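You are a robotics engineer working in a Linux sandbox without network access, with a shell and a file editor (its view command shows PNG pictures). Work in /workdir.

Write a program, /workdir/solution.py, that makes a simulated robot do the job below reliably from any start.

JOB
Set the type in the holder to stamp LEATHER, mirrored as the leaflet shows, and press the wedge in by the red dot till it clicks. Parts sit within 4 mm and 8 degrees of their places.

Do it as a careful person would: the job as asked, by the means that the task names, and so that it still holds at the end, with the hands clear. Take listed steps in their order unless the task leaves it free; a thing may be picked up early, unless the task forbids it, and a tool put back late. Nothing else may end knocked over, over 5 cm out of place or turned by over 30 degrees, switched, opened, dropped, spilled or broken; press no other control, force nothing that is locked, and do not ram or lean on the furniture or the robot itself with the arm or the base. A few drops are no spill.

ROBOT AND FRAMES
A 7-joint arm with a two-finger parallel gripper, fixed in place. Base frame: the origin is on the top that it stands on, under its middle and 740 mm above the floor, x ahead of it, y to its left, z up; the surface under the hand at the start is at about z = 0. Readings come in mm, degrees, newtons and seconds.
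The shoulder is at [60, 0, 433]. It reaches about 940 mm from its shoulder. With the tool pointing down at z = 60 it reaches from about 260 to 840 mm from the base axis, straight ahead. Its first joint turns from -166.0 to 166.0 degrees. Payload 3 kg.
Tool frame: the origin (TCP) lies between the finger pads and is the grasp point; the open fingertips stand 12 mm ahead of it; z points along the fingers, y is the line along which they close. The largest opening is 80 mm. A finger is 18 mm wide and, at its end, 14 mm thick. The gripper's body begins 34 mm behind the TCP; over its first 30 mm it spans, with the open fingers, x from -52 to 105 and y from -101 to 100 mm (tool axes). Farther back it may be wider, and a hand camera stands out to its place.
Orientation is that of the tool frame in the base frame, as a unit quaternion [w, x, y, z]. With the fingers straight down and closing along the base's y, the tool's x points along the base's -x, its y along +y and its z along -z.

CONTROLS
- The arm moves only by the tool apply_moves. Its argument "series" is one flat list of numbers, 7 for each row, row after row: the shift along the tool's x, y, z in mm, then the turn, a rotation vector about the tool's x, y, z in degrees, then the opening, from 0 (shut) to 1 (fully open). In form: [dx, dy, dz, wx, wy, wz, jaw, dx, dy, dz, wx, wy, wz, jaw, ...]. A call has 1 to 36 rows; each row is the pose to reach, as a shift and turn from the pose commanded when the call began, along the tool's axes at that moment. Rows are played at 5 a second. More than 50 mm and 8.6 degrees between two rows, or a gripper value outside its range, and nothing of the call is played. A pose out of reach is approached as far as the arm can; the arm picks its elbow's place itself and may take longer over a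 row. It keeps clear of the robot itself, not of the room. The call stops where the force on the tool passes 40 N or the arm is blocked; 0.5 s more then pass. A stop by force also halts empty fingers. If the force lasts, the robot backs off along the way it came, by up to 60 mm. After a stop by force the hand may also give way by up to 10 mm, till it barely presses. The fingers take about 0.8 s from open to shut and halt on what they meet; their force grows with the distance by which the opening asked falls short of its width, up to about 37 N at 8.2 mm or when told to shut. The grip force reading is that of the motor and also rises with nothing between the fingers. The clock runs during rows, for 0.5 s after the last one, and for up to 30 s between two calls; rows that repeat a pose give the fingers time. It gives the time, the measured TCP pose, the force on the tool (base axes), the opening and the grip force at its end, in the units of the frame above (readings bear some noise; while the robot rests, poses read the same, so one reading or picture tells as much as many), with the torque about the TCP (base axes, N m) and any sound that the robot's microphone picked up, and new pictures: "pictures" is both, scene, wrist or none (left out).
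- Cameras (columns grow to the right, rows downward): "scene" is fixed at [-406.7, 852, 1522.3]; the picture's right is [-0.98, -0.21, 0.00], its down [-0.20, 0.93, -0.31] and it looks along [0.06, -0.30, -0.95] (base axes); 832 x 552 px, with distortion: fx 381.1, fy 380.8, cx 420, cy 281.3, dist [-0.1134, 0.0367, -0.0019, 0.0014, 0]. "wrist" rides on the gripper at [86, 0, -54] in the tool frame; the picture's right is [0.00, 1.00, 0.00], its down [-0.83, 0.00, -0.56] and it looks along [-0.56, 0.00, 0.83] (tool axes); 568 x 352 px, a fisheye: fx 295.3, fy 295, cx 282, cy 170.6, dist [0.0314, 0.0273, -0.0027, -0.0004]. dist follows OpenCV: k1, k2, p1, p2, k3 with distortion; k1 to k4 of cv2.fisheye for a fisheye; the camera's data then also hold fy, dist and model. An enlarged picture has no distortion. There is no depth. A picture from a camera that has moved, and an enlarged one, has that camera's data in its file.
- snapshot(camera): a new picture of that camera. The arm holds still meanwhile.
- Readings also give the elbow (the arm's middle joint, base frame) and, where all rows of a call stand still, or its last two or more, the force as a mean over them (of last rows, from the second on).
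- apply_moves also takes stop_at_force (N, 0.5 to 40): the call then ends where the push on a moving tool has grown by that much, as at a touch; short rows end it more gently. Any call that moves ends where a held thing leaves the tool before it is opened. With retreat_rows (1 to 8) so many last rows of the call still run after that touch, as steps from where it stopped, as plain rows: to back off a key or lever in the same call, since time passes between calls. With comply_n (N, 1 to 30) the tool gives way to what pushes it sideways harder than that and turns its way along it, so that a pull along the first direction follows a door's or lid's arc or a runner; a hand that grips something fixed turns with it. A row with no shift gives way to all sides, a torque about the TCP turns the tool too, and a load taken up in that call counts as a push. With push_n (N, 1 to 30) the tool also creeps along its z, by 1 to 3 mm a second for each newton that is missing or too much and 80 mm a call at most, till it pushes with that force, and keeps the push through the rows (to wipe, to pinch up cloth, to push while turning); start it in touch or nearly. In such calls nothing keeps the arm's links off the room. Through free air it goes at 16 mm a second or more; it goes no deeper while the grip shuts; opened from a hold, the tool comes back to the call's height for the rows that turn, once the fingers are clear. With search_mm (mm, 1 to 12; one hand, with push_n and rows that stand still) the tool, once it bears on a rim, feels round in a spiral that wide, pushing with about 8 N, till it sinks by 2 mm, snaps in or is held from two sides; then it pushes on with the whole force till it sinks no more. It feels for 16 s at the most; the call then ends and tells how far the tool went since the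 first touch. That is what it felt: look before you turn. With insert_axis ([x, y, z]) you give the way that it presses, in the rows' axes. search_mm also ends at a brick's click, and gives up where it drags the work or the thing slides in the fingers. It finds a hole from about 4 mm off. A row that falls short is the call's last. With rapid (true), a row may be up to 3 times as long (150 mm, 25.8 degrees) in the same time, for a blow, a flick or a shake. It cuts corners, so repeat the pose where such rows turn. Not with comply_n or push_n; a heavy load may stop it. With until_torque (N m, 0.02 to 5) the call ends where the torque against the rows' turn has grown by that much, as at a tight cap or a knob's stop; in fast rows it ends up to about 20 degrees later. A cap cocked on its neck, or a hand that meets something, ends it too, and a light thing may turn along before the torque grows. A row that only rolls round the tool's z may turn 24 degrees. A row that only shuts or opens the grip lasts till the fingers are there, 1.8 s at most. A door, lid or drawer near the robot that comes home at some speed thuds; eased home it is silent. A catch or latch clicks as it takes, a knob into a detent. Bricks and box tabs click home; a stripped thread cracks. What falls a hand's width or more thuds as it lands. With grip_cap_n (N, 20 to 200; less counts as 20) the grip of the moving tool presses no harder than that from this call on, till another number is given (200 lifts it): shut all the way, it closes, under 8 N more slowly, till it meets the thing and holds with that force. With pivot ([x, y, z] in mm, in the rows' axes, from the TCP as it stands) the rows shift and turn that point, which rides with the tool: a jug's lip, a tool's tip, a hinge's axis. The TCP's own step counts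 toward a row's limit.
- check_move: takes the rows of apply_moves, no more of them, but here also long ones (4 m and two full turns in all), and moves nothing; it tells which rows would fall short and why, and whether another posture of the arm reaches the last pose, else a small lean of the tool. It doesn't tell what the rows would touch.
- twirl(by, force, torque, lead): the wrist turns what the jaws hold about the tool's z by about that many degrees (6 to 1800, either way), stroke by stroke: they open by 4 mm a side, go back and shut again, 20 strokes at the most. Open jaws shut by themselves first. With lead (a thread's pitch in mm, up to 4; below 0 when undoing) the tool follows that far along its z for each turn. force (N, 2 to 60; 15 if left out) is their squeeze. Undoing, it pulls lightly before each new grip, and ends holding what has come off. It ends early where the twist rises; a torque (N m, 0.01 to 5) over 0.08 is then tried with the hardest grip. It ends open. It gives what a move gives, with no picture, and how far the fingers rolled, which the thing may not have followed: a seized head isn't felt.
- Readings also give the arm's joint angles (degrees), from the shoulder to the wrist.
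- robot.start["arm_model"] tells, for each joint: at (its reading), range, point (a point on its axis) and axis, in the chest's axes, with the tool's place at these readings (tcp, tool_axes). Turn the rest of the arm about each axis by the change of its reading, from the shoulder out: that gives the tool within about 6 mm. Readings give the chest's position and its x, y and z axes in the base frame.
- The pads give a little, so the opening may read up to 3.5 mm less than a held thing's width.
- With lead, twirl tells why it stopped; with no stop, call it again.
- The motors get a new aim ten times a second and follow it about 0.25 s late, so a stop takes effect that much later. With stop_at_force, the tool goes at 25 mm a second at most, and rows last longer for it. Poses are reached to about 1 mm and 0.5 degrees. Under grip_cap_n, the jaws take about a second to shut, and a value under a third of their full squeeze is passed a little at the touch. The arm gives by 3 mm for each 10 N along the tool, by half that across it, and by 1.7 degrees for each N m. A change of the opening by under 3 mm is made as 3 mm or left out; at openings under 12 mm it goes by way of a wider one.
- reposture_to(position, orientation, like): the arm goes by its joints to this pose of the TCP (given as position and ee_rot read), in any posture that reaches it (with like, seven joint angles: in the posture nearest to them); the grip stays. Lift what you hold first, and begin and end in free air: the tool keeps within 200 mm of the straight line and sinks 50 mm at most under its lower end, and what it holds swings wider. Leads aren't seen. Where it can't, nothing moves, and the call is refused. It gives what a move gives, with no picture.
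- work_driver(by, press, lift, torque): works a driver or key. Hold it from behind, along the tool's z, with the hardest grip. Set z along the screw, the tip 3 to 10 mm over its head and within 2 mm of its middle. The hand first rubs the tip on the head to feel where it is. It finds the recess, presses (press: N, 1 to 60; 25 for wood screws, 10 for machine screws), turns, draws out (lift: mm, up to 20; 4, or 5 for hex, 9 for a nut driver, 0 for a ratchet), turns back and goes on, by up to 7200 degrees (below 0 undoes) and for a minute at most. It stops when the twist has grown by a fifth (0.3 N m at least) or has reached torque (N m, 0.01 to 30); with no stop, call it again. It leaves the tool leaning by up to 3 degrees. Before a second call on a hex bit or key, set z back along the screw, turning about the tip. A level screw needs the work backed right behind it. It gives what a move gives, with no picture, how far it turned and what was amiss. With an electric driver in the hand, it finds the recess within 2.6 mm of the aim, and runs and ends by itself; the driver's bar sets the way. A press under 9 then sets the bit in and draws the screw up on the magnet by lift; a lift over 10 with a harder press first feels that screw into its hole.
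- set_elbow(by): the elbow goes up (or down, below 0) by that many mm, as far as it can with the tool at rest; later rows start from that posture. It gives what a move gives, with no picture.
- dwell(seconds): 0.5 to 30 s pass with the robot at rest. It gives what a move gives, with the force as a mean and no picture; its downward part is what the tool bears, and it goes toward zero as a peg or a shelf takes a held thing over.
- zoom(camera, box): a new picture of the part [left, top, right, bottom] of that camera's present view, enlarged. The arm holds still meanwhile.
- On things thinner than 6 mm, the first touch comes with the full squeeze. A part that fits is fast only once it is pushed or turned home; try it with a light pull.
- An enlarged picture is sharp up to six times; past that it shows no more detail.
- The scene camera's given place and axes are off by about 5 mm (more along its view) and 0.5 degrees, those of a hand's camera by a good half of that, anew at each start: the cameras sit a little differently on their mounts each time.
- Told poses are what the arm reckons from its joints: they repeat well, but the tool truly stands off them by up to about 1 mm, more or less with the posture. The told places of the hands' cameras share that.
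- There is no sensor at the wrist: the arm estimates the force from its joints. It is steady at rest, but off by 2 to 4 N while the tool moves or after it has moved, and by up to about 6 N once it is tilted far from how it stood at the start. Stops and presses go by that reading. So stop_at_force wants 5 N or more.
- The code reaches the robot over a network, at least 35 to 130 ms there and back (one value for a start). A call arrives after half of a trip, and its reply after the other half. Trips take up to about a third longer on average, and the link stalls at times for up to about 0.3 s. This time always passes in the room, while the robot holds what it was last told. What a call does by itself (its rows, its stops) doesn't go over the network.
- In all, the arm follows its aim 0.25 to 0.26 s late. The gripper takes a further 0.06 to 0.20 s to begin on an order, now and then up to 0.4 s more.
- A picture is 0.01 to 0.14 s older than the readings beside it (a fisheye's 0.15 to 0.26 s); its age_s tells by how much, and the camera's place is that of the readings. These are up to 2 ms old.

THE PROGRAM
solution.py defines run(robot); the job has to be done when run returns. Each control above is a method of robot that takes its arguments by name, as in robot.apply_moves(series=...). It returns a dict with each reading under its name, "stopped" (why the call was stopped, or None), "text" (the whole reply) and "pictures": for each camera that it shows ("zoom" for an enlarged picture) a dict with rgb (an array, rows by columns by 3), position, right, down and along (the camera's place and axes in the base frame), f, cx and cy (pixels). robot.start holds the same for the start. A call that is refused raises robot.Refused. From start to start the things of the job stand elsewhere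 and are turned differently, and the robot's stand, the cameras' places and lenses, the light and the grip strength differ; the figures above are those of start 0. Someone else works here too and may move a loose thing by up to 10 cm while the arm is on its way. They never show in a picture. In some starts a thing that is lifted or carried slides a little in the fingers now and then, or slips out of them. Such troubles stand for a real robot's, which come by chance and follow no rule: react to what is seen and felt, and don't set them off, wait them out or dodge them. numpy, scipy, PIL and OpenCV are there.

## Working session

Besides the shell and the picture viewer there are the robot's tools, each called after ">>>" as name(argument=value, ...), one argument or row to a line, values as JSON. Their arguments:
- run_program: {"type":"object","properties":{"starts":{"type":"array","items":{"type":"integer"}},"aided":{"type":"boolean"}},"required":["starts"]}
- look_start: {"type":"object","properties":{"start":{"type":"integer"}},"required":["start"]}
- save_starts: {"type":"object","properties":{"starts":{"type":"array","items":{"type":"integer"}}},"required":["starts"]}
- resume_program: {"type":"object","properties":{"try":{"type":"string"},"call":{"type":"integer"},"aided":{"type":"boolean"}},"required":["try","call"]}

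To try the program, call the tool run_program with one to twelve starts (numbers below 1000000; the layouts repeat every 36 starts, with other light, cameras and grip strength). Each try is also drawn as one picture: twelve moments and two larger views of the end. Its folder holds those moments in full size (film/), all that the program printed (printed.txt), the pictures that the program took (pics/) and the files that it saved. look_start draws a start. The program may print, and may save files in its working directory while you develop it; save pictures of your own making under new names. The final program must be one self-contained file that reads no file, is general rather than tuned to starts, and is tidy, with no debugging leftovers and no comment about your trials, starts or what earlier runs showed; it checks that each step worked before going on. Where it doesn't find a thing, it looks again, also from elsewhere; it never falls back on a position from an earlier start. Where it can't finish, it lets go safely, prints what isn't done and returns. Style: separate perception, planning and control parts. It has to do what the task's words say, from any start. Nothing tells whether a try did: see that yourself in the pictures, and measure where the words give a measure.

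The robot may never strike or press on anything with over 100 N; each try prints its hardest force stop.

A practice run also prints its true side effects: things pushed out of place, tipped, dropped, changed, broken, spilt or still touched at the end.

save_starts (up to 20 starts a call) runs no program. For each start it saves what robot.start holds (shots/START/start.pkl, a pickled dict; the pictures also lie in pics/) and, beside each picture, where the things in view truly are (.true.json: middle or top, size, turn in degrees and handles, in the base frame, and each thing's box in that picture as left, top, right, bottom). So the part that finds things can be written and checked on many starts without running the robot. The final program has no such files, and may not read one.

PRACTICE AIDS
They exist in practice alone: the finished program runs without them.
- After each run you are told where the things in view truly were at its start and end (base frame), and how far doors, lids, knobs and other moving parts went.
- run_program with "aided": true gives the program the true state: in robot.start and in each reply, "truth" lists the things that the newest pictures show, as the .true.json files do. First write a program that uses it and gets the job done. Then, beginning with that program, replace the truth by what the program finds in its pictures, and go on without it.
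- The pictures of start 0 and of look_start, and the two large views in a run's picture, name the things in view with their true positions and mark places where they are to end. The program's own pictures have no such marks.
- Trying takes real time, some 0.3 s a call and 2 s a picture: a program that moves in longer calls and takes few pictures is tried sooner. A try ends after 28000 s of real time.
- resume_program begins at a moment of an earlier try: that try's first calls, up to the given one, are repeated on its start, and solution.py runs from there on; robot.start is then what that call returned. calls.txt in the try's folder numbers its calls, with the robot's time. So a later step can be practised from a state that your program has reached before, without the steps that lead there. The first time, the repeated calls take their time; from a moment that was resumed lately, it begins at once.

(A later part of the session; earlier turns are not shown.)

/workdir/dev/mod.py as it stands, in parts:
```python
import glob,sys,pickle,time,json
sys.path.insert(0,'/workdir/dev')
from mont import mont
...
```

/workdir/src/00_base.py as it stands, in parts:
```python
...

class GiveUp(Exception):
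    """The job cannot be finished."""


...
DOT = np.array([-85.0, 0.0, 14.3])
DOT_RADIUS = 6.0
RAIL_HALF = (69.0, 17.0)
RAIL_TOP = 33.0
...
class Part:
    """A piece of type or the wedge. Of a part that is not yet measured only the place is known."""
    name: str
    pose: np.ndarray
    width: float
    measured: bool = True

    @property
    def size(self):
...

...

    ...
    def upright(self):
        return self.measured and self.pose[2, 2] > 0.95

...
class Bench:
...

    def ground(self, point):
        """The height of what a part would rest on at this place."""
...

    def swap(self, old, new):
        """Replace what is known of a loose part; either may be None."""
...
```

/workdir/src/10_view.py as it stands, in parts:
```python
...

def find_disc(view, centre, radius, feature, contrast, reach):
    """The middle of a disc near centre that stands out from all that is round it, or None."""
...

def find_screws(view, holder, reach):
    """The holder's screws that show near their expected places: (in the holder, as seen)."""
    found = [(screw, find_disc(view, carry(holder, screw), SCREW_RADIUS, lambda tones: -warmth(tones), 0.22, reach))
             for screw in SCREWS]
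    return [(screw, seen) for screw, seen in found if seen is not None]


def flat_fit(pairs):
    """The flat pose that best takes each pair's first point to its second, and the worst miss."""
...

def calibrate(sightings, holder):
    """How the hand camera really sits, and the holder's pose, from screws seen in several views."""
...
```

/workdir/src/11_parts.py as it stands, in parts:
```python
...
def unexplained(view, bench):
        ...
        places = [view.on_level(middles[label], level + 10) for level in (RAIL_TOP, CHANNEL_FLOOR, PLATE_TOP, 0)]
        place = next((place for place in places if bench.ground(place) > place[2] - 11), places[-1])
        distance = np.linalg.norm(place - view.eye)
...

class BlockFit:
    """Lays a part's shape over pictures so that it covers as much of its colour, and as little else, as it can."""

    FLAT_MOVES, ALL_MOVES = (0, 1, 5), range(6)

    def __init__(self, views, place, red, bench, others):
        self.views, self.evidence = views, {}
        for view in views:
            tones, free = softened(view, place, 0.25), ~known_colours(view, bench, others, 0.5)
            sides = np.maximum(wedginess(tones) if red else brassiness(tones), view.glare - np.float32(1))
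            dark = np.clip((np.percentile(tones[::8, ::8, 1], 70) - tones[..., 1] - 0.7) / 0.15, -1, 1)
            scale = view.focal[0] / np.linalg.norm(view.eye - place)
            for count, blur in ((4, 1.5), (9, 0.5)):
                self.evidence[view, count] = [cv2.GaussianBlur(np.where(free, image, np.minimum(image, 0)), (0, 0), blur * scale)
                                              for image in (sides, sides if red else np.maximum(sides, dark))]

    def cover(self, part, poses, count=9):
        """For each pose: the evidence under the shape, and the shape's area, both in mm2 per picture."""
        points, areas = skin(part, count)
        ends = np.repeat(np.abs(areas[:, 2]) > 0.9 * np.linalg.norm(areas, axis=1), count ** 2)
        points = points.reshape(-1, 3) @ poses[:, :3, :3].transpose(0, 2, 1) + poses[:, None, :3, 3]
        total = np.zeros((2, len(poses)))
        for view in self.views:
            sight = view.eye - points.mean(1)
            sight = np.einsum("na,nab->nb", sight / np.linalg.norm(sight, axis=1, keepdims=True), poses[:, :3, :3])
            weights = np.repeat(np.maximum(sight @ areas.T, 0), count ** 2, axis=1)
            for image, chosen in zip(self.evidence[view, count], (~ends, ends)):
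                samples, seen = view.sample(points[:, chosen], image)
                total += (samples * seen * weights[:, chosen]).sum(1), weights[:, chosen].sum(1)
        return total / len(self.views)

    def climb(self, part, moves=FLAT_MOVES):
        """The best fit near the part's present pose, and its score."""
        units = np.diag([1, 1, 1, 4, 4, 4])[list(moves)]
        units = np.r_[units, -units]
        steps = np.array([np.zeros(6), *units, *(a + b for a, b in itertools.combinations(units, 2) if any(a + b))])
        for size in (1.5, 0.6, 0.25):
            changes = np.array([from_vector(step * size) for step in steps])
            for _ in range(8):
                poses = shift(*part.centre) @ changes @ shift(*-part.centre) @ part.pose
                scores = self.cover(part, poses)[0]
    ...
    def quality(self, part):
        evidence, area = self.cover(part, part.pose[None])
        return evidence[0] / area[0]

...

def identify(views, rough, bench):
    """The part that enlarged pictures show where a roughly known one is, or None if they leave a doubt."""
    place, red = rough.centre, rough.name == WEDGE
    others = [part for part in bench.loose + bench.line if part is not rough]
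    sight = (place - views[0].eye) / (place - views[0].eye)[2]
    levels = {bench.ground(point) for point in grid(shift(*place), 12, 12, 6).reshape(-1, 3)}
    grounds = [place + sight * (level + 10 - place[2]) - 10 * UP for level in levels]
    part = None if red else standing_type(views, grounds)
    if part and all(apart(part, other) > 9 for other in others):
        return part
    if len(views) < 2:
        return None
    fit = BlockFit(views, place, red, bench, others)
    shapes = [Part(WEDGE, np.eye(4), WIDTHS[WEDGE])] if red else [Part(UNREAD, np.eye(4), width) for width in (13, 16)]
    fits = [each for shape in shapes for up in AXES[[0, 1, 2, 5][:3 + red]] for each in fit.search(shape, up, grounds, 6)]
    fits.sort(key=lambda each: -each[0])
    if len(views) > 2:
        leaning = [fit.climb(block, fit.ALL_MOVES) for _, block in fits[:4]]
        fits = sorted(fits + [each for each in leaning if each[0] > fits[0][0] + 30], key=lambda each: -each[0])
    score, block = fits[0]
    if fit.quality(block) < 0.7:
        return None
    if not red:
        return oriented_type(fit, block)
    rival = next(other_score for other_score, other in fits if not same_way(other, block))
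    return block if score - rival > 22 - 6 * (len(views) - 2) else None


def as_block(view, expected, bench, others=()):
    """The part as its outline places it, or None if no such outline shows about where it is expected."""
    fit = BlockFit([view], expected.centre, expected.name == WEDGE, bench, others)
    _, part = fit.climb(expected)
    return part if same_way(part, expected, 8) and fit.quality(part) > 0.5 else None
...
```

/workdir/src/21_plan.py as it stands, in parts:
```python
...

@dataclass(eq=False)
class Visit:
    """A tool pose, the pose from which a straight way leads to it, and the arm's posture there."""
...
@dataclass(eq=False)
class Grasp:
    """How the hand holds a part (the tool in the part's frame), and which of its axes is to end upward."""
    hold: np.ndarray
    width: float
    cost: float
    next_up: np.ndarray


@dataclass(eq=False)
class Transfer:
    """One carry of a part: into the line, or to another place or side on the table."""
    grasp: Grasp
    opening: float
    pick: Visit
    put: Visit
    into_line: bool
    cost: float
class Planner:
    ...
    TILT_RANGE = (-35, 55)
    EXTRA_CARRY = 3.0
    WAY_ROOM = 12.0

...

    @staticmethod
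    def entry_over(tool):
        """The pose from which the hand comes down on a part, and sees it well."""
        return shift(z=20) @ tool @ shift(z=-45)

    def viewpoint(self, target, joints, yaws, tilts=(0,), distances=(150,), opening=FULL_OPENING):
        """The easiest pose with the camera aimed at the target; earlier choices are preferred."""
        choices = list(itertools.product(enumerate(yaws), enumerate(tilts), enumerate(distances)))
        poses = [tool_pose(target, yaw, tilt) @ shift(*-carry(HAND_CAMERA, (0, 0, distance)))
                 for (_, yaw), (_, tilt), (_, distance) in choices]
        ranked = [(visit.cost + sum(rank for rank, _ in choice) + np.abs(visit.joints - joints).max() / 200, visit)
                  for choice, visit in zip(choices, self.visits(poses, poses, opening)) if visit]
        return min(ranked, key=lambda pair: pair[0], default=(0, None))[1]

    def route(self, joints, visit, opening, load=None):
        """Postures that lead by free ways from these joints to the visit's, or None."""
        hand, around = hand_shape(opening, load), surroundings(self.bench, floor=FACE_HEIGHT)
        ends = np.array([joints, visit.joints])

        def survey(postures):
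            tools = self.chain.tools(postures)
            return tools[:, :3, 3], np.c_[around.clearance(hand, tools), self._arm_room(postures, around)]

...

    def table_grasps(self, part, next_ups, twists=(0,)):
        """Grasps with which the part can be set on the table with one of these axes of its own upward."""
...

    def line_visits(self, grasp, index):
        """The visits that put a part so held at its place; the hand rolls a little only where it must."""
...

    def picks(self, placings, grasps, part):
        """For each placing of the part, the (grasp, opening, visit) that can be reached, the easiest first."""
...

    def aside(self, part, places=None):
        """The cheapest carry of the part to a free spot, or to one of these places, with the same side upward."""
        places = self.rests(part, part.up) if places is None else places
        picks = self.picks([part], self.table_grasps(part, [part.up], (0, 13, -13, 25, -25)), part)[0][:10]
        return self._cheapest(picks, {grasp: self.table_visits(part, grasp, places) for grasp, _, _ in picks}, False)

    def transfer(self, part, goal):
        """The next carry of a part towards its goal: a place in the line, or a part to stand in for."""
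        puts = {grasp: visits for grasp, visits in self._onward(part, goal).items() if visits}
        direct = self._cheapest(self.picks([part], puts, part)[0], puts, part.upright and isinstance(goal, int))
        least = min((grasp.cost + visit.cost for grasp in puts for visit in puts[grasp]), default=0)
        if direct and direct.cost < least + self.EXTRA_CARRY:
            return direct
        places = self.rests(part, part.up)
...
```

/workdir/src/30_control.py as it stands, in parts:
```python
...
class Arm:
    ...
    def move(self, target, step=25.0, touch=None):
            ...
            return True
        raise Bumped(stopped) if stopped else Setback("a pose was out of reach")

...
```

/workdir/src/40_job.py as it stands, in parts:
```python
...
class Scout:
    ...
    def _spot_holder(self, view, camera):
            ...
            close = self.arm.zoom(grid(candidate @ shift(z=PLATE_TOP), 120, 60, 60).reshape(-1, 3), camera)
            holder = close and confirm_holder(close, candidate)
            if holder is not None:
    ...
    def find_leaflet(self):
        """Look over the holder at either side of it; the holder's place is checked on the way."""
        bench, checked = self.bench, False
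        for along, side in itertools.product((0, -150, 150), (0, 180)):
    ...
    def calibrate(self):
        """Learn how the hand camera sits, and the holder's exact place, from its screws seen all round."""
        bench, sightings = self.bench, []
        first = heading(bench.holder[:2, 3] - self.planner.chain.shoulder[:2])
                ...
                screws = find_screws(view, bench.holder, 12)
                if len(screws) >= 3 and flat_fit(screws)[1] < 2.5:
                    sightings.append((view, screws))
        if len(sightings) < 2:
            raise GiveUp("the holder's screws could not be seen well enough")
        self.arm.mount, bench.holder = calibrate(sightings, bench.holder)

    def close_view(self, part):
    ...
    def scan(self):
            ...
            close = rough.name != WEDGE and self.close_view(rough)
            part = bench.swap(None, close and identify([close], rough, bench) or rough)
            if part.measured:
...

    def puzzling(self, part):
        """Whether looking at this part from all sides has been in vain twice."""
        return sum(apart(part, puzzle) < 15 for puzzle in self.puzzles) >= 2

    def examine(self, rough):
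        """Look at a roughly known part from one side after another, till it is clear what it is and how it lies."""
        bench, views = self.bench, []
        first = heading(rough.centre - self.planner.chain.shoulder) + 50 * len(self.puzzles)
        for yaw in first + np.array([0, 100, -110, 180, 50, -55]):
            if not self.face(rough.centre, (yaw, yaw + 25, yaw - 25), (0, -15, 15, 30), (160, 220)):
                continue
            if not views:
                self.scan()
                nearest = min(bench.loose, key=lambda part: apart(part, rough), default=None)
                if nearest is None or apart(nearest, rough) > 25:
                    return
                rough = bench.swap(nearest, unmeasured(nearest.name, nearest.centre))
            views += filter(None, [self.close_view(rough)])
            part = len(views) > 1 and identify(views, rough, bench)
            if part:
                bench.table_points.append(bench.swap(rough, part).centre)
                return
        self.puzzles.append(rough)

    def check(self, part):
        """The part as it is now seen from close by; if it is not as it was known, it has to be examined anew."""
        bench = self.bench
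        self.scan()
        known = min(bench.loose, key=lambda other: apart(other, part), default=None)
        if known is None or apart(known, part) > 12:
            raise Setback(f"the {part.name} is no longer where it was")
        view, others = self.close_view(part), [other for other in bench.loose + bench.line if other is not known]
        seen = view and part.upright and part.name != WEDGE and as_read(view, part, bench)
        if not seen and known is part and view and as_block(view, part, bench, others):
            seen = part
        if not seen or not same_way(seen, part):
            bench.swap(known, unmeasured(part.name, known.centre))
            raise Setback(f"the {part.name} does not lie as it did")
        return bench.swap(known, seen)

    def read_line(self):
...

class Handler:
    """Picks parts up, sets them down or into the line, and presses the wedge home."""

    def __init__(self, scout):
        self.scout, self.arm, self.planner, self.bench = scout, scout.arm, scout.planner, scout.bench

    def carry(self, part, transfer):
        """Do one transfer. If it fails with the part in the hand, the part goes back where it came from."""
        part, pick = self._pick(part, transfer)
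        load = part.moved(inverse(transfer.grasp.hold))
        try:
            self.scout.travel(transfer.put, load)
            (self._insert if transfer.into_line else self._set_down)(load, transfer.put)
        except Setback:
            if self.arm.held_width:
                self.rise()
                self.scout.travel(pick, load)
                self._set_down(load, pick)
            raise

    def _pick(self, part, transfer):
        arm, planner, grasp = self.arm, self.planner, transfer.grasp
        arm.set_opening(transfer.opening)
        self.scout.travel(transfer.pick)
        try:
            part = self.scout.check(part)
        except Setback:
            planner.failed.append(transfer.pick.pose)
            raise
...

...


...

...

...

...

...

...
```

```bash
cd /workdir; cp -r src /tmp/src_024; cat > dev/sub.py <<'EOF'
def sub(f,a,b):
    p='/workdir/src/'+f; s=open(p).read(); assert s.count(a)==1,(f,s.count(a),a[:60]); open(p,'w').write(s.replace(a,b))
def between(f,a,b,new):
    p='/workdir/src/'+f; s=open(p).read(); assert s.count(a)==1,(f,s.count(a),a[:60]); i=s.index(a); j=s.index(b,i+1) if b else len(s); open(p,'w').write(s[:i]+new+s[j:])
EOF
cat > /tmp/e1.py <<'EOF'
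import sys; sys.path.insert(0,'/workdir/dev')
from sub import *
B='00_base.py'
sub(B,'''class GiveUp(''','''class OutOfReach(Setback):
    """The arm has fallen short of a pose."""


class GiveUp(''')
sub(B,'''DOT_RADIUS = 6.0
''','')
sub(B,'''    """A piece of type or the wedge. Of a part that is not yet measured only the place is known."""''',
'''    """A piece of type or the wedge.

    Of a part that is not yet measured only the place is known; the pose of a doubtful one is a best guess.
    """''')
sub(B,'''    measured: bool = True
''','''    measured: bool = True
    doubtful: bool = False
''')
sub(B,'return self.measured and self.pose[2, 2] > 0.95','return self.measured and not self.doubtful and self.pose[2, 2] > 0.95')
between(B,'    def ground(self, point):','    def swap(','''    def ground(self, points):
        """The height of the table or the holder at these places."""
        away = np.abs(carry(inverse(self.holder), points)[..., :2])
        return np.select([(away < half).all(-1) for half in (CHANNEL_HALF, RAIL_HALF, PLATE_HALF)],
                         [CHANNEL_FLOOR, RAIL_TOP, PLATE_TOP], 0.0)

    def relief(self, points, parts):
        """The same, with those of the parts that stand upright."""
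        heights = self.ground(points)
        for part in filter(lambda part: part.upright, parts):
            covered = (np.abs(carry(inverse(part.pose), points)[..., :2]) < part.size[:2] / 2).all(-1)
            heights[covered] = part.bottom + BODY_HEIGHT
        return heights

''')
V='10_view.py'
between(V,'def flat_fit(pairs):','def calibrate(','''def holder_from_screws(view, screws):
    """The holder's pose, but for a half turn, if at least three screws were found and they agree."""
    if len(screws) < 3:
        return None
    local, seen = np.array(screws)[:, :, :2].transpose(1, 0, 2) @ (1, 1j)
    spin = np.vdot(local - local.mean(), seen - seen.mean()) / np.vdot(local - local.mean(), local - local.mean())
    origin = seen.mean() - spin * local.mean()
    if np.abs(origin + spin * local - seen).max() > 1.8 or abs(abs(spin) - 1) > 0.01 + 14 / view.eye[2]:
        return None
    return flat_pose(origin.real, origin.imag, np.angle(spin, deg=True))


def dot_area(view, holder):
    """How many mm2 of red show about where the holder's red dot should be."""
    tones, seen = view.sample(grid(holder @ shift(*DOT), 11, 11, 1.0))
    return (seen & (redness(tones) - yellowness(tones) > 0.3)).sum()


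''')
EOF
python3 /tmp/e1.py; cat > dev/t16.py <<'EOF'
from mod import *
import os
for run in sorted(glob.glob('runs/02[0-4]_*/log.pkl')):
    d=load(run.split('/')[1]); H=d['holder']
    if H is None: continue
    out=[]
    for e in d['log']:
        if 'calibrate' in e['tag']:
            v=View(e['pic'],np.eye(4),d['white']); s=find_screws(v,H,12)
            out.append((len(s),holder_from_screws(v,s) is not None,int(dot_area(v,H)),int(dot_area(v,H@turn('z',180)))))
    print(run,out)
ok=0
for s in range(36):
    st=start(s); res=[]
    d=None
    print(s,end=' ')
d=load('024_start61'); H=d['holder']
for e in d['log']:
    if '_spot' in e['tag']:
        v=View(e['pic']); print(e['n'],holder_from_screws(v,find_screws(v,H@flat_pose(3,2,2),18)) is not None,end='; ')
EOF
python3 dev/t16.py
```

```text
runs/020_start2/log.pkl [(2, False, 74, 0), (2, False, 121, 0), (3, True, 127, 0), (3, True, 1, 0), (4, True, 106, 0), (4, True, 121, 0)]
runs/021_start0/log.pkl [(4, True, 116, 1), (4, True, 122, 0), (2, False, 8, 0), (3, True, 126, 0), (4, True, 120, 0)]
runs/021_start2/log.pkl [(2, False, 75, 0), (3, True, 126, 0), (3, True, 126, 0), (3, True, 0, 0), (4, True, 101, 0)]
runs/024_start36/log.pkl [(4, True, 119, 0), (4, True, 117, 0), (2, False, 0, 0), (4, True, 123, 0), (4, True, 118, 0)]
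runs/024_start39/log.pkl [(2, False, 119, 0), (3, True, 123, 0), (3, True, 72, 0), (2, False, 12, 0), (3, True, 118, 0), (4, True, 122, 0)]
runs/024_start40/log.pkl [(2, False, 116, 0), (3, True, 117, 0), (3, True, 76, 0), (3, True, 0, 0), (3, True, 117, 0)]
runs/024_start61/log.pkl [(3, True, 128, 0), (4, True, 130, 0), (3, True, 9, 0), (2, False, 63, 0), (4, True, 127, 2), (4, True, 130, 0), (3, True, 16, 0), (2, False, 58, 0)]
0 1 2 3 4 5 6 7 8 9 10 11 12 13 14 15 16 17 18 19 20 21 22 23 24 25 26 27 28 29 30 31 32 33 34 35 1 True; 2 False; 3 False; 4 True; 5 True; 6 False; 11 True; 12 False; 13 False; 15 True; 16 True; 17 False; 21 True; 22 False; 24 True; 25 True; 30 True; 31 False; 32 True; 36 True; 37 False; 38 False; 40 True; 41 True; 46 True; 47 False; 48 False; 50 True; 51 True; 55 True; 56 False; 57 False; 59 True; 60 True; 65 True; 66 True; 70 True; 74 True; 
```

```bash
cd /workdir; cat > /tmp/e2.py <<'EOF'
import sys; sys.path.insert(0,'/workdir/dev')
from sub import *
V='10_view.py'; P='11_parts.py'; L='21_plan.py'; C='30_control.py'; J='40_job.py'
between(V,'def find_disc(','def find_screws(','''def find_screw(view, centre, reach):
    """The middle of a grey screw head near centre that stands out from the brown all round it, or None."""
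    step, radius = 0.25, SCREW_RADIUS
    points = grid(shift(*centre), reach + radius + 4, reach + radius + 4, step)
    tones, seen = view.sample(points)
    image = cv2.GaussianBlur(-warmth(tones), (0, 0), 0.4 / step)
    local = grid(np.eye(4), radius + 3.5, radius + 3.5, step)
    distance, sector = np.linalg.norm(local, axis=-1), heading(local.T).T // 60 % 6
    inner = distance < radius - 1
    rings = [(np.abs(distance - radius - 2.4) < 1) & (sector == number) for number in range(6)]
    inside = filtered(image, inner / inner.sum())
    around = np.array([filtered(image, ring / ring.sum()) for ring in rings])
    score = inside - around.max(0)
    score[(filtered(~seen, distance < radius + 3) > 0.5) | (np.linalg.norm(points - centre, axis=-1) > reach)] = 0
    peak = np.unravel_index(score.argmax(), score.shape)
    if score[peak] < 0.22:
        return None
    rim = np.median(around, axis=0)[peak]
    disc = (image > (inside[peak] + rim) / 2) & (np.linalg.norm(points - points[peak], axis=-1) < radius + 2)
    disc = points[ndimage.binary_closing(disc, np.ones((7, 7)))]
    if not 0.7 < len(disc) * step ** 2 / (np.pi * radius ** 2) < 1.45:
        return None
    narrow, wide = np.linalg.eigvalsh(np.cov(disc[:, :2].T))
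    return disc.mean(0) if wide < 1.5 * narrow else None


''')
sub(V,'''    found = [(screw, find_disc(view, carry(holder, screw), SCREW_RADIUS, lambda tones: -warmth(tones), 0.22, reach))
             for screw in SCREWS]
''','''    found = [(screw, find_screw(view, carry(holder, screw), reach)) for screw in SCREWS]
''')
sub(J,'holder = close and confirm_holder(close, candidate)','holder = close and holder_from_screws(close, find_screws(close, candidate, 18))')
sub(J,'''"""Learn how the hand camera sits, and the holder's exact place, from its screws seen all round."""''','''"""Learn how the hand camera sits, and the holder's exact pose, from its screws and its red dot."""''')
sub(J,'''                if len(screws) >= 3 and flat_fit(screws)[1] < 2.5:
                    sightings.append((view, screws))
        if len(sightings) < 2:
            raise GiveUp("the holder's screws could not be seen well enough")
        self.arm.mount, bench.holder = calibrate(sightings, bench.holder)
''','''                if holder_from_screws(view, screws) is not None:
                    sightings.append((view, screws))
                red += [dot_area(view, bench.holder @ turn("z", side)) for side in (0, 180)]
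        if len(sightings) < 2 or abs(red[0] - red[1]) < 50:
            raise GiveUp("the holder's screws and its red dot could not be seen well enough")
        self.arm.mount, holder = calibrate(sightings, bench.holder)
        bench.holder = holder @ turn("z", 180 * red.argmax())
''')
sub(J,'bench, sightings = self.bench, []','bench, sightings, red = self.bench, [], np.zeros(2)')

# ---- block fit with occlusion
between(P,'class BlockFit:','    def climb(','''class BlockFit:
    """Lays a part's shape over pictures so that it covers as much of its colour, and as little else, as it can."""

    FLAT_MOVES, ALL_MOVES = (0, 1, 5), range(6)
    MAP_HALF, MAP_STEP = 50.0, 0.5

    def __init__(self, views, place, red, bench, others):
        self.views, self.place, self.evidence, self.shadows = views, place, {}, {}
        relief = bench.relief(grid(shift(*place), self.MAP_HALF, self.MAP_HALF, self.MAP_STEP), others)
        self.solid = ndimage.minimum_filter(np.float32(relief), 7) - 1.5
        for view in views:
            tones, free = softened(view, place, 0.25), ~known_colours(view, bench, others, 0.5)
            sides = np.maximum(wedginess(tones) if red else brassiness(tones), view.glare - np.float32(1))
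            dark = np.clip((np.percentile(tones[::8, ::8, 1], 70) - tones[..., 1] - 0.7) / 0.15, -1, 1)
            scale = view.focal[0] / np.linalg.norm(view.eye - place)
            for count, blur in ((4, 1.5), (9, 0.5)):
                self.evidence[view, count] = [cv2.GaussianBlur(np.where(free, image, np.minimum(image, 0)), (0, 0), blur * scale)
                                              for image in (sides, sides if red else np.maximum(sides, dark))]
            slope = (view.eye - place)[1::-1] / (view.eye - place)[2] / self.MAP_STEP
            self.shadows[view] = np.max([ndimage.shift(self.solid, -rise * slope, order=0, mode="nearest") - rise
                                         for rise in range(0, 34)], axis=0)

    def _under(self, heights, points):
        """Which points lie under a map of heights."""
        cells = (points[..., :2] - self.place[:2] + self.MAP_HALF) / self.MAP_STEP
        return points[..., 2] < cv2.remap(heights, np.float32(cells), None, cv2.INTER_NEAREST,
                                          borderMode=cv2.BORDER_REPLICATE)

    def cover(self, part, poses, count=9):
        """For each pose: the evidence under what shows of the shape, and that area, both in mm2 per picture."""
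        points, areas = skin(part, count)
        ends = np.repeat(np.abs(areas[:, 2]) > 0.9 * np.linalg.norm(areas, axis=1), count ** 2)
        points = points.reshape(-1, 3) @ poses[:, :3, :3].transpose(0, 2, 1) + poses[:, None, :3, 3]
        total = np.zeros((2, len(poses)))
        for view in self.views:
            sight = view.eye - points.mean(1)
            sight = np.einsum("na,nab->nb", sight / np.linalg.norm(sight, axis=1, keepdims=True), poses[:, :3, :3])
            weights = np.repeat(np.maximum(sight @ areas.T, 0), count ** 2, axis=1)
            weights *= ~self._under(self.shadows[view], points)
            for image, chosen in zip(self.evidence[view, count], (~ends, ends)):
                samples, seen = view.sample(points[:, chosen], image)
                total += (samples * seen * weights[:, chosen]).sum(1), weights[:, chosen].sum(1)
        total /= len(self.views)
        total[0] -= self._under(self.solid, points) @ np.repeat(np.linalg.norm(areas, axis=1), count ** 2)
        return total

''')
sub(P,'return evidence[0] / area[0]','return evidence[0] / max(area[0], 50.0)')
between(P,'def identify(','def as_block(','''def identify(views, rough, bench):
    """The part that enlarged pictures show where a roughly known one is, or None if nothing fits them."""
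    place, red = rough.centre, rough.name == WEDGE
    others = [part for part in bench.loose + bench.line if part is not rough]
    sight = (place - views[0].eye) / (place - views[0].eye)[2]
    levels = set(bench.ground(grid(shift(*place), 12, 12, 6)).flat)
    if CHANNEL_FLOOR in levels and bench.line:
        levels.add(CHANNEL_FLOOR + FACE_HEIGHT)
    grounds = [place + sight * (level + 10 - place[2]) - 10 * UP for level in levels]
    part = None if red else standing_type(views, grounds)
    if part and all(apart(part, other) > 9 for other in others):
        return part
    if len(views) < 2:
        return None
    fit = BlockFit(views, place, red, bench, others)
    shapes = [Part(WEDGE, np.eye(4), WIDTHS[WEDGE])] if red else [Part(UNREAD, np.eye(4), width) for width in (13, 16)]
    fits = [each for shape in shapes for up in AXES[[0, 1, 2, 5][:3 + red]] for each in fit.search(shape, up, grounds, 6)]
    fits.sort(key=lambda each: -each[0])
    if len(views) > 2:
        leaning = [fit.climb(block, fit.ALL_MOVES) for _, block in fits[:4]]
        fits = sorted(fits + [each for each in leaning if each[0] > fits[0][0] + 30], key=lambda each: -each[0])
    score, block = fits[0]
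    guess = replace(block, doubtful=True)
    if fit.quality(block) < 0.7:
        return guess if fit.quality(block) > 0.4 else None
    if not red:
        return oriented_type(fit, block) or guess
    rival = next(other_score for other_score, other in fits if not same_way(other, block))
    return block if score - rival > 22 - 6 * (len(views) - 2) else guess


''')
sub(P,'''        place = next((place for place in places if bench.ground(place) > place[2] - 11), places[-1])''','''        place = next(place for place in places if bench.ground(place) > place[2] - 11)''')

# ---- planner
between(L,'class Grasp:','@dataclass(eq=False)\nclass Transfer','''class Grasp:
    """How the hand holds a part (the tool in the part's frame), and which of its axes is to end upward.

    Where the hand has to come askew, approach is the tool's pose before the pads turn the part square.
    """
    hold: np.ndarray
    width: float
    cost: float
    next_up: np.ndarray
    approach: np.ndarray = None

    def __post_init__(self):
        self.approach = self.hold if self.approach is None else self.approach


''')
between(L,'    def table_grasps(','    def line_visits(','''    def table_grasps(self, part, next_ups):
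        """Grasps with which the part can be set on the table with one of these axes of its own upward."""
        up, centre = part.up, np.array([0, 0, part.size[2] / 2])
        grasps = []
        for next_up, across, tilt in itertools.product(next_ups, AXES, self.TILTS):
            if across @ up or across @ next_up:
                continue
            hold = pose(np.c_[np.cross(up, across), across, -up], centre) @ turn("y", tilt)
            next_tilt = np.degrees(np.arctan2(hold[:3, 0] @ next_up, -hold[:3, 2] @ next_up))
            lean = abs(next_tilt - np.clip(next_tilt, *self.TILT_RANGE))
            for axis, angle in ((up, tilt), (next_up, next_tilt)):
                height = (hold[:3, 3] - centre) @ axis + np.abs(axis) @ part.size / 2
                hold[:3, 3] += axis * max(0, np.interp(angle, (-35, 0, 45, 55), (18.5, 16, 18.5, 20)) - height)
            if lean <= 8:
                grasps.append(Grasp(hold, np.abs(across) @ part.size, abs(tilt) / 25 + lean / 5, next_up))
        return grasps

    def _least_backs(self, part, aims, widths):
        """How far the tool has to stay back from each aim for its fingers to have room, open and shut."""
        around, openings = surroundings(self.bench, [part]), self.opening_for(part, aims, self.PLAYS[-1][0])
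        backs = np.full(len(aims), 24.0)
        for step in (10, 5, 2.5, 1.25, 0.6):
            tools, free = aims.copy(), np.ones(len(aims), bool)
            tools[:, :3, 3] -= (backs - step)[:, None] * aims[:, :3, 2]
            for gaps in (widths, openings):
                for gap in np.unique(gaps):
                    live = free & (gaps == gap)
                    free[live] = around.clearance(hand_shape(gap), tools[live]) > 0.2
            backs[free] -= step
        return backs

    def tight_grasps(self, part):
        """Grasps for a part in a tight or odd place, the best first: shallow, off its middle or askew."""
        choices = []
        for across in AXES[AXES @ part.up == 0]:
            line = part.pose[:3, :3] @ across
            lean = round(np.degrees(np.arcsin(line[2])))
            for twist, roll, tilt, slide in itertools.product(
                    (0, 12, -12, 25, -25, 40, -40), {lean, 0, 11, -11}, (0, 20, -20), (0, 4, -4, 8, -8)):
                aim, square = (shift(*part.centre) @ turn("z", heading(line) - 90 + yaw) @ turn("x", angle)
                               @ turn("y", 180 + tilt) @ shift(slide) for yaw, angle in ((twist, roll), (0, lean)))
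                cost = abs(twist) / 8 + abs(roll - lean) / 8 + abs(tilt) / 20 + abs(slide) / 5
                choices.append((aim, inverse(part.pose) @ square, np.abs(across) @ part.size, cost))
        aims, holds, widths, costs = map(np.array, zip(*choices))
        body = np.stack(np.meshgrid(*np.linspace(*part.bounds, 12).T), axis=-1).reshape(-1, 3)
        grasps = []
        for aim, hold, width, cost, back in zip(aims, holds, widths, costs, self._least_backs(part, aims, widths)):
            x, _, z = carry(inverse(hold), body).T
            bite = np.mean((np.abs(x) < FINGER_HALF) & (z + back < FINGER_TIP - 0.5))
            if bite > 0.06:
                grasps.append(Grasp(hold @ shift(z=-back), width, cost + 8 * max(0, 0.5 - bite), part.up,
                                    inverse(part.pose) @ aim @ shift(z=-back)))
        return sorted(grasps, key=lambda grasp: grasp.cost)

''')
between(L,'    def picks(','    @staticmethod\n    def _cheapest','''    @staticmethod
    def opening_for(part, tools, play):
        """How wide the fingers open to pass the part with this much play."""
        return np.ceil(np.ptp(tools[:, :3, 1] @ part.corners.T, axis=1) / 2 - 0.01) * 2 + play

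    def picks(self, placings, grasps, part):
        """For each placing of the part, the (grasp, opening, visit) that can be reached, the easiest first."""
        picks, around = [[] for _ in placings], surroundings(self.bench, [part])
        choices = []
        for grasp in grasps:
            poses = np.array([placing.pose for placing in placings]) @ grasp.approach
            for number in np.flatnonzero(around.clearance(hand_shape(grasp.width), poses) > 0):
                choices += [(number, grasp, self.opening_for(placings[0], poses[:1], play)[0], penalty, poses[number])
                            for play, penalty in self.PLAYS]
        poses = [each[-1] for each in choices]
        visits = self.visits(poses, [self.entry_over(tool) for tool in poses], [each[2] for each in choices], [part])
        for (number, grasp, opening, penalty, _), visit in zip(choices, visits):
            if visit:
                picks[number].append((grasp, opening, replace(visit, cost=visit.cost + grasp.cost + penalty)))
        return [sorted(each, key=lambda pick: pick[2].cost) for each in picks]

''')
between(L,'    def aside(','    def transfer(','''    def aside(self, part, places=None):
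        """The cheapest carry of the part to a free spot, or to one of these places, with the same side upward."""
        places = self.rests(part, part.up) if places is None else places
        grasps = self.tight_grasps(part) if places else []
        for first in range(0, len(grasps), 80):
            picks = self.picks([part], grasps[first:first + 80], part)[0][:10]
            puts = {grasp: self.table_visits(part, grasp, places) for grasp in {pick[0] for pick in picks}}
            transfer = self._cheapest(picks, puts, False)
            if transfer:
                return transfer
        return None

''')
sub(L,'''        puts = {grasp: visits for grasp, visits in self._onward(part, goal).items() if visits}
''','''        if part.doubtful:
            return self.aside(part)
        puts = {grasp: visits for grasp, visits in self._onward(part, goal).items() if visits}
''')
sub(L,'''    EXTRA_CARRY = 3.0
''','''    PLAYS = ((10, 0.0), (6, 0.7))  # how much wider than the part the fingers open, and the cost of that
    EXTRA_CARRY = 3.0
''')
sub(C,'Setback("a pose was out of reach")','OutOfReach("a pose was out of reach")')
EOF
python3 /tmp/e2.py; cat dev/t2.py
```

```text
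from mod import *
import stats
R=pickle.load(open('/workdir/dev/holders.pkl','rb'))
def bench_of(s):
    T=things(s); P=[t for t in T if 'leaflet' not in t['name']]
    g=lambda n:np.array([t['centre'][:2] for t in T if n in t['name']]).mean(0)
    mid=(g(' l ')+g(' r ')+g(' a ')+g(' h '))/4
    c=min([q for q in R[s][0]+R[s][1]],key=lambda q:np.hypot(q[1]-mid[0],q[2]-mid[1])-q[0]*300)
    yaw=round(c[3]/45)*45
    H=flat_pose(c[1],c[2],yaw)
    if carry(inverse(H),(*g(' a '),0))[0]<0: H=H@turn('z',180)
    if s==0: H=flat_pose(245.8,23.5,-90)
    if s==1: H=flat_pose(438.1,-91.4,-45)
    b=Bench(H)
    lf=[t for t in T if 'leaf' in t['name']]
    b.leaflet=flat_pose(*lf[0]['centre'][:2],lf[0]['yaw'])@shift(0,-96.5) if lf else H@shift(0,290-96.5)
    for t in P:
        n=WEDGE if 'wedge' in t['name'] else t['name'].split()[1].upper()
        if n==WEDGE: p=flat_pose(*t['centre'][:2],t['yaw'],8)@turn('y',-90)@shift(z=-10.5)
        else: p=flat_pose(*t['centre'][:2],t['yaw'])
        b.loose.append(Part(n,p,WIDTHS[n]))
    b.table_points=[p.centre for p in b.loose]+list(carry(H,box_corners((-99,-40,0),(99,40,0))))+list(carry(b.leaflet,[(-210,0,0),(210,0,0)]))
    return b
def simulate(s,b=None):
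    b=b or bench_of(s); st=start(s); pl=Planner(Chain(st),b)
    v=pl.viewpoint(b.holder[:3,3],np.array(st['joint angles']),[xyy(b.holder)[2]+k for k in (90,0,180,-90)],(0,15,30),(250,))
    q=v.joints; out=[]; t0=time.time(); tmax=rmax=0
    for i,n in enumerate(LINE):
        c=[p for p in b.loose if p.name==n]
        if not c: out.append(n+'?'); b.line.append(Part(n,b.holder@shift(place_in_line(i),0,24),WIDTHS[n])); continue
        p=c[0]; txt=n[0]+':'
        for k in range(5):
            t=time.time(); tr=pl.transfer(p,i); tmax=max(tmax,time.time()-t)
            if tr is None: txt+='FAIL'; b.loose.remove(p); break
            t=time.time(); r1=pl.route(q,tr.pick,tr.opening); rmax=max(rmax,time.time()-t)
            b.loose.remove(p); load=p.moved(inverse(tr.grasp.hold))
            t=time.time(); r2=pl.route(tr.pick.joints,tr.put,tr.grasp.width,load); rmax=max(rmax,time.time()-t); q=tr.put.joints
            tl=np.degrees(np.arctan2(tr.pick.pose[2,0],-tr.pick.pose[2,2]))
            txt+=f"{'I' if tr.into_line else 's'}({tl:.0f}|{tr.pick.cost:.1f},{tr.put.cost:.1f}"+''.join('' if r==[] else ' NOROUTE' if r is None else f' v{len(r)}' for r in (r1,r2))+')'
            if len(sys.argv)==2: print(n,tr.pick.joints.round(),tr.put.joints.round(),tr.put.pose[:3,2],tr.put.pose[:3,3])
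            p=p.moved(tr.put.pose@inverse(tr.grasp.hold))
            if tr.into_line: b.line.append(p); break
            p=p.resting(p.up,*p.centre[:2],heading(p.pose[:3,:3]@np.roll(np.abs(p.up),1))); b.loose.append(p)
        out.append(txt)
    print(s,' '.join(out),round(time.time()-t0,1),round(tmax,1),round(rmax,1),flush=True)
if __name__=='__main__':
    for s in map(int,sys.argv[1:]) if len(sys.argv)>1 else range(36): simulate(s)
```

```bash
cd /workdir; cat > /tmp/e3.py <<'EOF'
import sys; sys.path.insert(0,'/workdir/dev')
from sub import *
V='10_view.py'; P='11_parts.py'; L='21_plan.py'; C='30_control.py'; J='40_job.py'
sub(J,'''            part = bench.swap(None, close and identify([close], rough, bench) or rough)''','''            part = bench.swap(None, close and identify([close], rough, bench) or rough)''')
between(J,'    def puzzling(self, part):','class Handler:','''    def puzzling(self, part):
        """Whether looking at this part from all sides has left a doubt too often."""
        return not part.measured and sum(apart(part, puzzle) < 15 for puzzle in self.puzzles) >= 3

    def examine(self, rough):
        """Look at a roughly known part from one side after another, till it is clear what it is and how it lies."""
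        bench, views, part = self.bench, [], None
        first = heading(rough.centre - self.planner.chain.shoulder) + 50 * len(self.puzzles)
        for yaw in first + np.array([0, 100, -110, 180, 50, -55]):
            if not self.face(rough.centre, (yaw, yaw + 25, yaw - 25), (0, -15, 15, 30), (160, 220)):
                continue
            if not views:
                self.scan()
                nearest = min(bench.loose, key=lambda other: apart(other, rough), default=None)
                if nearest is None or apart(nearest, rough) > 25:
                    return
                rough = bench.swap(nearest, unmeasured(nearest.name, nearest.centre))
            views += filter(None, [self.close_view(rough)])
            part = identify(views, rough, bench) if len(views) > 1 else None
            if part and not part.doubtful:
                bench.table_points.append(bench.swap(rough, part).centre)
                return
        self.puzzles.append(rough)
        if part:
            bench.swap(rough, part)

    def check(self, part):
        """The part as it is now seen from close by; if it is not as it was known, it has to be examined anew."""
        bench = self.bench
        self.scan()
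        known = min(bench.loose, key=lambda other: apart(other, part), default=None)
        if known is None or apart(known, part) > 12:
            raise Setback(f"the {part.name} is no longer where it was")
        view, others = self.close_view(part), [other for other in bench.loose + bench.line if other is not known]
        seen = view and part.upright and part.name != WEDGE and as_read(view, part, bench)
        if not seen and known is part and (part.doubtful or view and as_block(view, part, bench, others)):
            seen = part
        if not seen or not same_way(seen, part):
            bench.swap(known, unmeasured(part.name, known.centre))
            raise Setback(f"the {part.name} does not lie as it did")
        return bench.swap(known, seen)

    def read_line(self):
        """Which places of the line are seen to hold the right part, the right way round."""
        bench, right = self.bench, set()
        middle, along = carry(bench.holder, (0, 0, RAIL_TOP)), heading(bench.holder[:3, 0])
        for yaws in ((90, -90, 45), (180, 0, 135), (-90, -45, -135)):
            if not self.face(middle, along + np.array(yaws), (25, 15, 0), (230, 300)):
                continue
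            view = self.arm.zoom(carry(bench.holder, SCREWS * (1.1, 1.5, 1)))
            holder = holder_by_screws(view, bench.holder)
            for index in set(range(len(LINE))) - right:
                expected = set_part(holder, index)
                part = as_read(view, expected, bench)
                if part and apart(part, expected) < 3.5 and gap_between(part.pose, expected.pose)[1] < 7:
                    right.add(index)
            if right >= set(range(len(bench.line))):
                break
        return right

    def review_holder(self, strict=False):
        """Learn afresh what stands in the line and what else lies on the holder.

        Unless strict, a letter that was set and cannot be read counts as hidden if a later one still stands.
        """
        bench, right = self.bench, self.read_line()
        hidden = range(0 if strict else max(right & set(range(len(bench.line))), default=0))
        count = next(index for index in itertools.count() if index not in right and index not in hidden)
        bench.line = [set_part(bench.holder, index) for index in range(count)]
        bench.loose = [part for part in bench.loose if all(apart(part, other) > 9 for other in bench.line)]
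        self.scan()


''')
between(J,'class Handler:','    def _let_go(','''class Handler:
    """Picks parts up, sets them down or into the line, and presses the wedge home."""

    def __init__(self, scout):
        self.scout, self.arm, self.planner, self.bench = scout, scout.arm, scout.planner, scout.bench
        self.taken = None

    def carry(self, part, transfer):
        part = self._pick(part, transfer)
        self._deliver(part, transfer.grasp, transfer.put, transfer.into_line)

    def unload(self):
        """Set down at a free spot what a failed transfer has left in the hand."""
        part, grasp = self.taken
        puts = self.planner.table_visits(part, grasp, self.planner.rests(part, part.up))
        if not puts:
            raise GiveUp(f"there is no place for the {part.name}")
        self._deliver(part, grasp, min(puts, key=lambda put: put.cost), False)

    def _deliver(self, part, grasp, put, into_line):
        load = part.moved(inverse(grasp.hold))
        self.scout.travel(put, load)
        (self._insert if into_line else self._set_down)(load, put)

    def _pick(self, part, transfer):
        arm, planner, grasp = self.arm, self.planner, transfer.grasp
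        arm.set_opening(transfer.opening)
        self.scout.travel(transfer.pick)
        try:
            part = self.scout.check(part)
        except Setback:
            planner.failed.append(transfer.pick.pose)
            raise
        tool = part.pose @ grasp.approach
        pick, = planner.visits(tool, planner.entry_over(tool), transfer.opening, [part])
        if pick is None:
            raise Setback(f"the way to the {part.name} is no longer free")
        arm.move(pick.entry)
        arm.move(pick.pose, step=5, touch=10)
        gripped = gap_between(arm.pose, pick.pose)[0] < 2.5 and arm.grip()
        if not gripped or (transfer.into_line and not -4 < arm.width - grasp.width < 2.5):
            self.bench.swap(part, unmeasured(part.name, part.centre))
            planner.failed.append(pick.pose)
            arm.set_opening(transfer.opening)
            arm.move(pick.entry)
            raise Setback(f"the {part.name} was not gripped as planned")
        self.bench.swap(part, None)
        self.taken = part, grasp
        arm.move(pick.entry, step=15)
        return part

''')
sub(J,'''        if not arm.clicked:
            raise Setback("the wedge did not click")
''','''        if not arm.clicked:
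            self.bench.swap(None, unmeasured(WEDGE, self.bench.line.pop().centre))
            raise Setback("the wedge did not click")
''')
sub(J,'''        """Lift a hand that is low, so that it is clear of what lies about."""
        if self.arm.pose[2, 3] < 80:
            with contextlib.suppress(Bumped):
                self.arm.move(shift(z=50) @ self.arm.commanded)
''','''        """Draw back a hand that is low, so that it is clear of what lies about."""
        if self.arm.pose[2, 3] < 75:
            with contextlib.suppress(Bumped, OutOfReach, Refusal):
                self.arm.move(self.arm.commanded @ shift(z=-45))
''')
between(J,'        self.homes, self.bumps, self.line_checked','    def _vacant(','''        self.homes, self.bumps, self.mishap = {}, 0, None
        self.holder_known, self.letters_read = True, False

    def run(self):
        self.scout.find_holder()
        self.scout.find_leaflet()
        self.scout.calibrate()
        self.scout.survey()
        for _ in range(self.MOST_STEPS):
            try:
                self.handler.rise()
                if not self._step():
                    return
            except Setback as setback:
                print(f"Trying again: {setback}.")
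                if isinstance(setback, (Slipped, Bumped)):
                    self._note_mishap(setback)
        raise GiveUp("there were too many setbacks")

    def _step(self):
        """Do the next thing; tell whether there was one."""
        bench, index, clicked = self.bench, len(self.bench.line), self.arm.clicked
        wanted = LINE[index] if index < len(LINE) else None
        strays = [part for part in bench.loose if bench.ground(part.centre) and not self.scout.puzzling(part)]
        if self.arm.held_width:
            self.handler.unload()
        elif self.mishap:
            self._recover()
        elif not self.holder_known and not clicked:
            self.scout.review_holder()
            self.holder_known, self.letters_read = True, False
        elif strays and not clicked and [(part.name, part.measured) for part in strays] != [(wanted, True)]:
            self._clear_away(sorted(strays, key=lambda part: (part.measured, -part.centre[2])))
        elif wanted in (WEDGE, None) and not self.letters_read and not clicked:
            self.scout.review_holder(strict=True)
            self.letters_read = len(bench.line) >= LINE.index(WEDGE)
        elif wanted and not clicked:
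            self._fetch(wanted, index)
        elif not clicked:
            self.handler.press_wedge()
        else:
            home = next(filter(self._vacant, self.homes.values()), None)
            if home is None:
                return self._final_check()
            self._fetch(home.name, home)
        return True

    def _final_check(self):
        if len(self.scout.read_line()) < len(LINE):
            raise GiveUp("the wedge has clicked, but the line does not read right")
        return False

''')
sub(J,'''        alike = [part for part in self.bench.loose[::-1] if (part.name == WEDGE) == (name == WEDGE)]''','''        alike = [part for part in self.bench.loose[::-1] if (part.name == WEDGE) == (name == WEDGE)]''')
sub(J,'''                return self.handler.carry(part, transfer)
        return self.planner.pardon()''','''                return self._carry(part, transfer)
        return self.planner.pardon()''')
sub(J,'''                self._note_homes([part])
                return self.handler.carry(part, transfer)
''','''                self._note_homes([part])
                return self._carry(part, transfer)
''')
between(J,'    def _recover(self, setback):','    def withdraw(','''    def _carry(self, part, transfer):
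        if self.bench.ground(part.centre) and self.bench.line:
            self.holder_known = False
        self.handler.carry(part, transfer)

    def _note_mishap(self, setback):
        place, bumped = self.arm.pose[:3, 3], isinstance(setback, Bumped)
        self._note_homes(part for part in self.bench.loose if np.linalg.norm((part.centre - place)[:2]) < 200)
        self.holder_known &= np.linalg.norm((place - self.bench.holder[:3, 3])[:2]) > 220
        self.mishap, self.bumps = (place, bumped), self.bumps + bumped
        if self.bumps > self.MOST_BUMPS:
            raise GiveUp("the arm keeps meeting things that it does not see")

    def _recover(self):
        """After a fall or a bump, look at all that it may have changed."""
        place, bumped = self.mishap
        if bumped:
            self.scout.find_leaflet()
        self.scout.look_over(place)
        self.mishap = None

''')
EOF
python3 /tmp/e3.py; grep -n "find_leaflet\|_spot_holder" src/40_job.py; python3 dev/t2.py 0 25 2 3
```

```text
59:    def _spot_holder(self, view, camera):
71:        found = any(self._spot_holder(arm.first_views[camera], camera) for camera in ("wrist", "scene"))
83:                found = any(self._spot_holder(arm.look(camera), camera) for camera in ("wrist", "scene"))
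87:    def find_leaflet(self):
96:            checked = checked or self._spot_holder(view, "wrist")
97:            leaflet = find_leaflet(view, bench.holder, side)
395:        self.scout.find_leaflet()
499:            self.scout.find_leaflet()
0 L:I(-0|0.0,6.7 v1) E:I(-0|0.6,6.7 v1) A:I(-0|0.2,6.7 v1) T:s(-0|3.7,11.7 v1)I(-0|0.0,7.5 v1) H:I(-0|0.0,7.5 v1 v1) E:s(-20|2.8,12.4 v2 NOROUTE)I(-0|0.0,7.5) R:I(-0|0.0,7.5) w:s(-35|3.2,1.5 v1 v1)I(-0|0.0,7.4 v1 v1) 8.7 1.7 3.0
25 L:s(-20|4.0,9.7 v1)I(-0|0.0,4.8) E:I(-0|1.2,4.7) A:I(-0|0.0,4.7) T:I(-0|2.5,4.8) H:I(-0|0.0,4.8) E:s(-20|4.5,9.0 v1)I(-0|0.0,4.8) R:I(-0|0.4,4.8) w:s(-0|1.3,9.9)s(-35|3.0,1.4 v1 v2)I(-0|0.0,4.8 v1) 7.7 1.7 0.5
2 L:I(-0|1.7,1.0) E:I(-0|1.8,1.0) A:I(-0|0.0,1.0 v1) T:I(-0|0.0,1.0) H:I(-0|0.0,1.0 v1) E:I(-0|0.0,1.0 v1) R:I(-0|1.1,1.0) w:s(-0|3.0,10.4 v1)s(-35|2.3,3.3 v1)I(-0|0.0,1.0 v1) 4.7 1.5 0.1
3 L:s(-0|0.4,4.9)I(-0|0.0,1.0 v1) E:I(-0|0.0,1.0) A:I(-0|0.0,1.0) T:I(-0|0.0,1.0) H:I(-0|0.0,1.0 v1) E:I(-0|0.0,1.0) R:I(-0|0.0,1.0) w:s(-0|3.4,9.2 v1)s(49|4.0,0.4 v1 v1)I(-0|0.0,1.0) 3.8 1.8 0.1
```

```bash
cd /workdir; cat > /tmp/e4.py <<'EOF'
import sys; sys.path.insert(0,'/workdir/dev')
from sub import *
J='40_job.py'
sub(J,'''"""Look over the holder at either side of it; the holder's place is checked on the way."""
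        bench, checked = self.bench, False''','''"""Look over the holder at either side of it; the first time, the holder's place is checked on the way."""
        bench, checked = self.bench, self.bench.leaflet is not None''')
EOF
python3 /tmp/e4.py; python3 dev/t2.py 0
```

```text
L [ 54.  26.  -0. 157.  -0.  -2.  10.] [-13.  29.  23. 161. 106. -10.  -7.] [-0.17 -0.   -0.98] [249.71 -26.5   50.16]
E [  64.   24.    0.  167.    0.  -11. -151.] [-10.  28.  24. 161. 106.  -9.  -4.] [-0.17 -0.   -0.98] [249.71 -14.    50.16]
A [-41.  24.  -0. 164.  -0.  -9. -77.] [  -8.   28.   25.  161.  105.   -9. -180.] [-0.17  0.   -0.98] [249.71  -0.5   50.16]
T [ 51.  22.  -5. 168.  -3.   1. -97.] [  52.   27.   -0.  155.   -0.   -2. -118.] [-0.  0. -1.] [290.8 293.5  19.9]
T [ 52.  26.  -0. 155.  -0.  -1. -28.] [  -9.   26.   29.  169.   75.  -10. -145.] [-0.17  0.   -0.98] [249.71  16.    50.16]
H [-65.  27.  -0. 151.  -0.   1. -78.] [  -6.   26.   29.  169.   74.   -9. -141.] [-0.17  0.   -0.98] [249.71  30.5   50.16]
E [ -65.   30.   29.  155.   21.    9. -140.] [  51.   30.    1.  140.    1.   30. -179.] [-0.22 -0.26 -0.94] [292.1  295.05  17.04]
E [ 52.  26.  -0. 155.  -0.  -1. -88.] [  -2.   26.   29.  169.   72.   -8. -136.] [-0.17  0.   -0.98] [249.71  46.    50.16]
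R [  79.   25.   -0.  159.    0.   -4. -114.] [   2.   25.   28.  169.   70.   -7. -131.] [-0.17  0.   -0.98] [249.71  59.5   50.16]
wedge [-122.   39.   43.  155.   36.   12. -149.] [-35.  49. -13. 112. -14.  71. -18.] [-0.77  0.28 -0.57] [ 240.67 -340.09   20.  ]
wedge [-63.  26.  -0. 155.  -0.  -1. -43.] [   5.   25.   27.  169.   67.   -6. -125.] [-0.17  0.   -0.98] [249.71  74.5   50.16]
0 L:I(-0|0.0,6.7 v1) E:I(-0|0.6,6.7 v1) A:I(-0|0.2,6.7 v1) T:s(-0|3.7,11.7 v1)I(-0|0.0,7.5 v1) H:I(-0|0.0,7.5 v1 v1) E:s(-20|2.8,12.4 v2 NOROUTE)I(-0|0.0,7.5) R:I(-0|0.0,7.5) w:s(-35|3.2,1.5 v1 v1)I(-0|0.0,7.4 v1 v1) 8.3 1.7 2.7
```

```bash
cd /workdir; cat > dev/t17.py <<'EOF'
from t2 import *
import mod
b=bench_of(0); st=start(0); pl=Planner(Chain(st),b)
rng=np.random.default_rng(1)
# random pairs of low visits in layouts
def pairs(s,n):
    b=bench_of(s); pl=Planner(Chain(start(s)),b); vs=[]
    for p in b.loose:
        vs+=[v for g,o,v in pl.picks([p],pl.table_grasps(p,[p.up]),p)[0] if v.cost<6]
    return pl,[(vs[i],vs[j]) for i,j in rng.integers(len(vs),size=(n,2))]
cases=[pairs(s,40) for s in (0,25,2)]
def run(tag):
    for pl,ps in cases:
        ts=[];fails=0;legs=0
        for a,c in ps:
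            t=time.time(); r=pl.route(a.joints,c,28); ts.append(time.time()-t); fails+=r is None; legs+=len(r or [])
        print(tag,'fails',fails,'mean %.2f max %.2f'%(np.mean(ts),max(ts)),'legs',legs,flush=True)
run('base')
for pen in (5,15,40):
    def sw(stops, is_free, most_legs=600):
        lengths = 40 + np.linalg.norm(stops[:, None] - stops, axis=2)
        verdicts = {}
        while len(verdicts) < most_legs:
            totals, nexts = dijkstra(lengths, indices=1, return_predecessors=True)
            if totals[0] == np.inf: break
            row = [0]
            while row[-1] != 1: row.append(nexts[row[-1]])
            for leg in zip(row, row[1:]):
                if leg not in verdicts: verdicts[leg] = is_free(*stops[list(leg)])
                if not verdicts[leg]:
                    lengths[leg] = lengths[leg[::-1]] = np.inf
                    lengths[list(leg)]+=pen; lengths[:,list(leg)]+=pen
                    break
            else: return stops[row]
        return None
    mod.shortest_way=sw
    run(pen)
EOF
python3 dev/t17.py
```

```text
base fails 2 mean 0.42 max 2.61 legs 35
base fails 0 mean 0.05 max 0.31 legs 31
base fails 0 mean 0.03 max 0.09 legs 16
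5 fails 0 mean 0.16 max 0.78 legs 44
5 fails 0 mean 0.05 max 0.21 legs 30
5 fails 0 mean 0.03 max 0.11 legs 16
15 fails 0 mean 0.14 max 0.42 legs 42
15 fails 0 mean 0.04 max 0.14 legs 29
15 fails 0 mean 0.03 max 0.11 legs 16
40 fails 0 mean 0.13 max 0.35 legs 42
40 fails 0 mean 0.05 max 0.16 legs 29
40 fails 0 mean 0.03 max 0.17 legs 16
```

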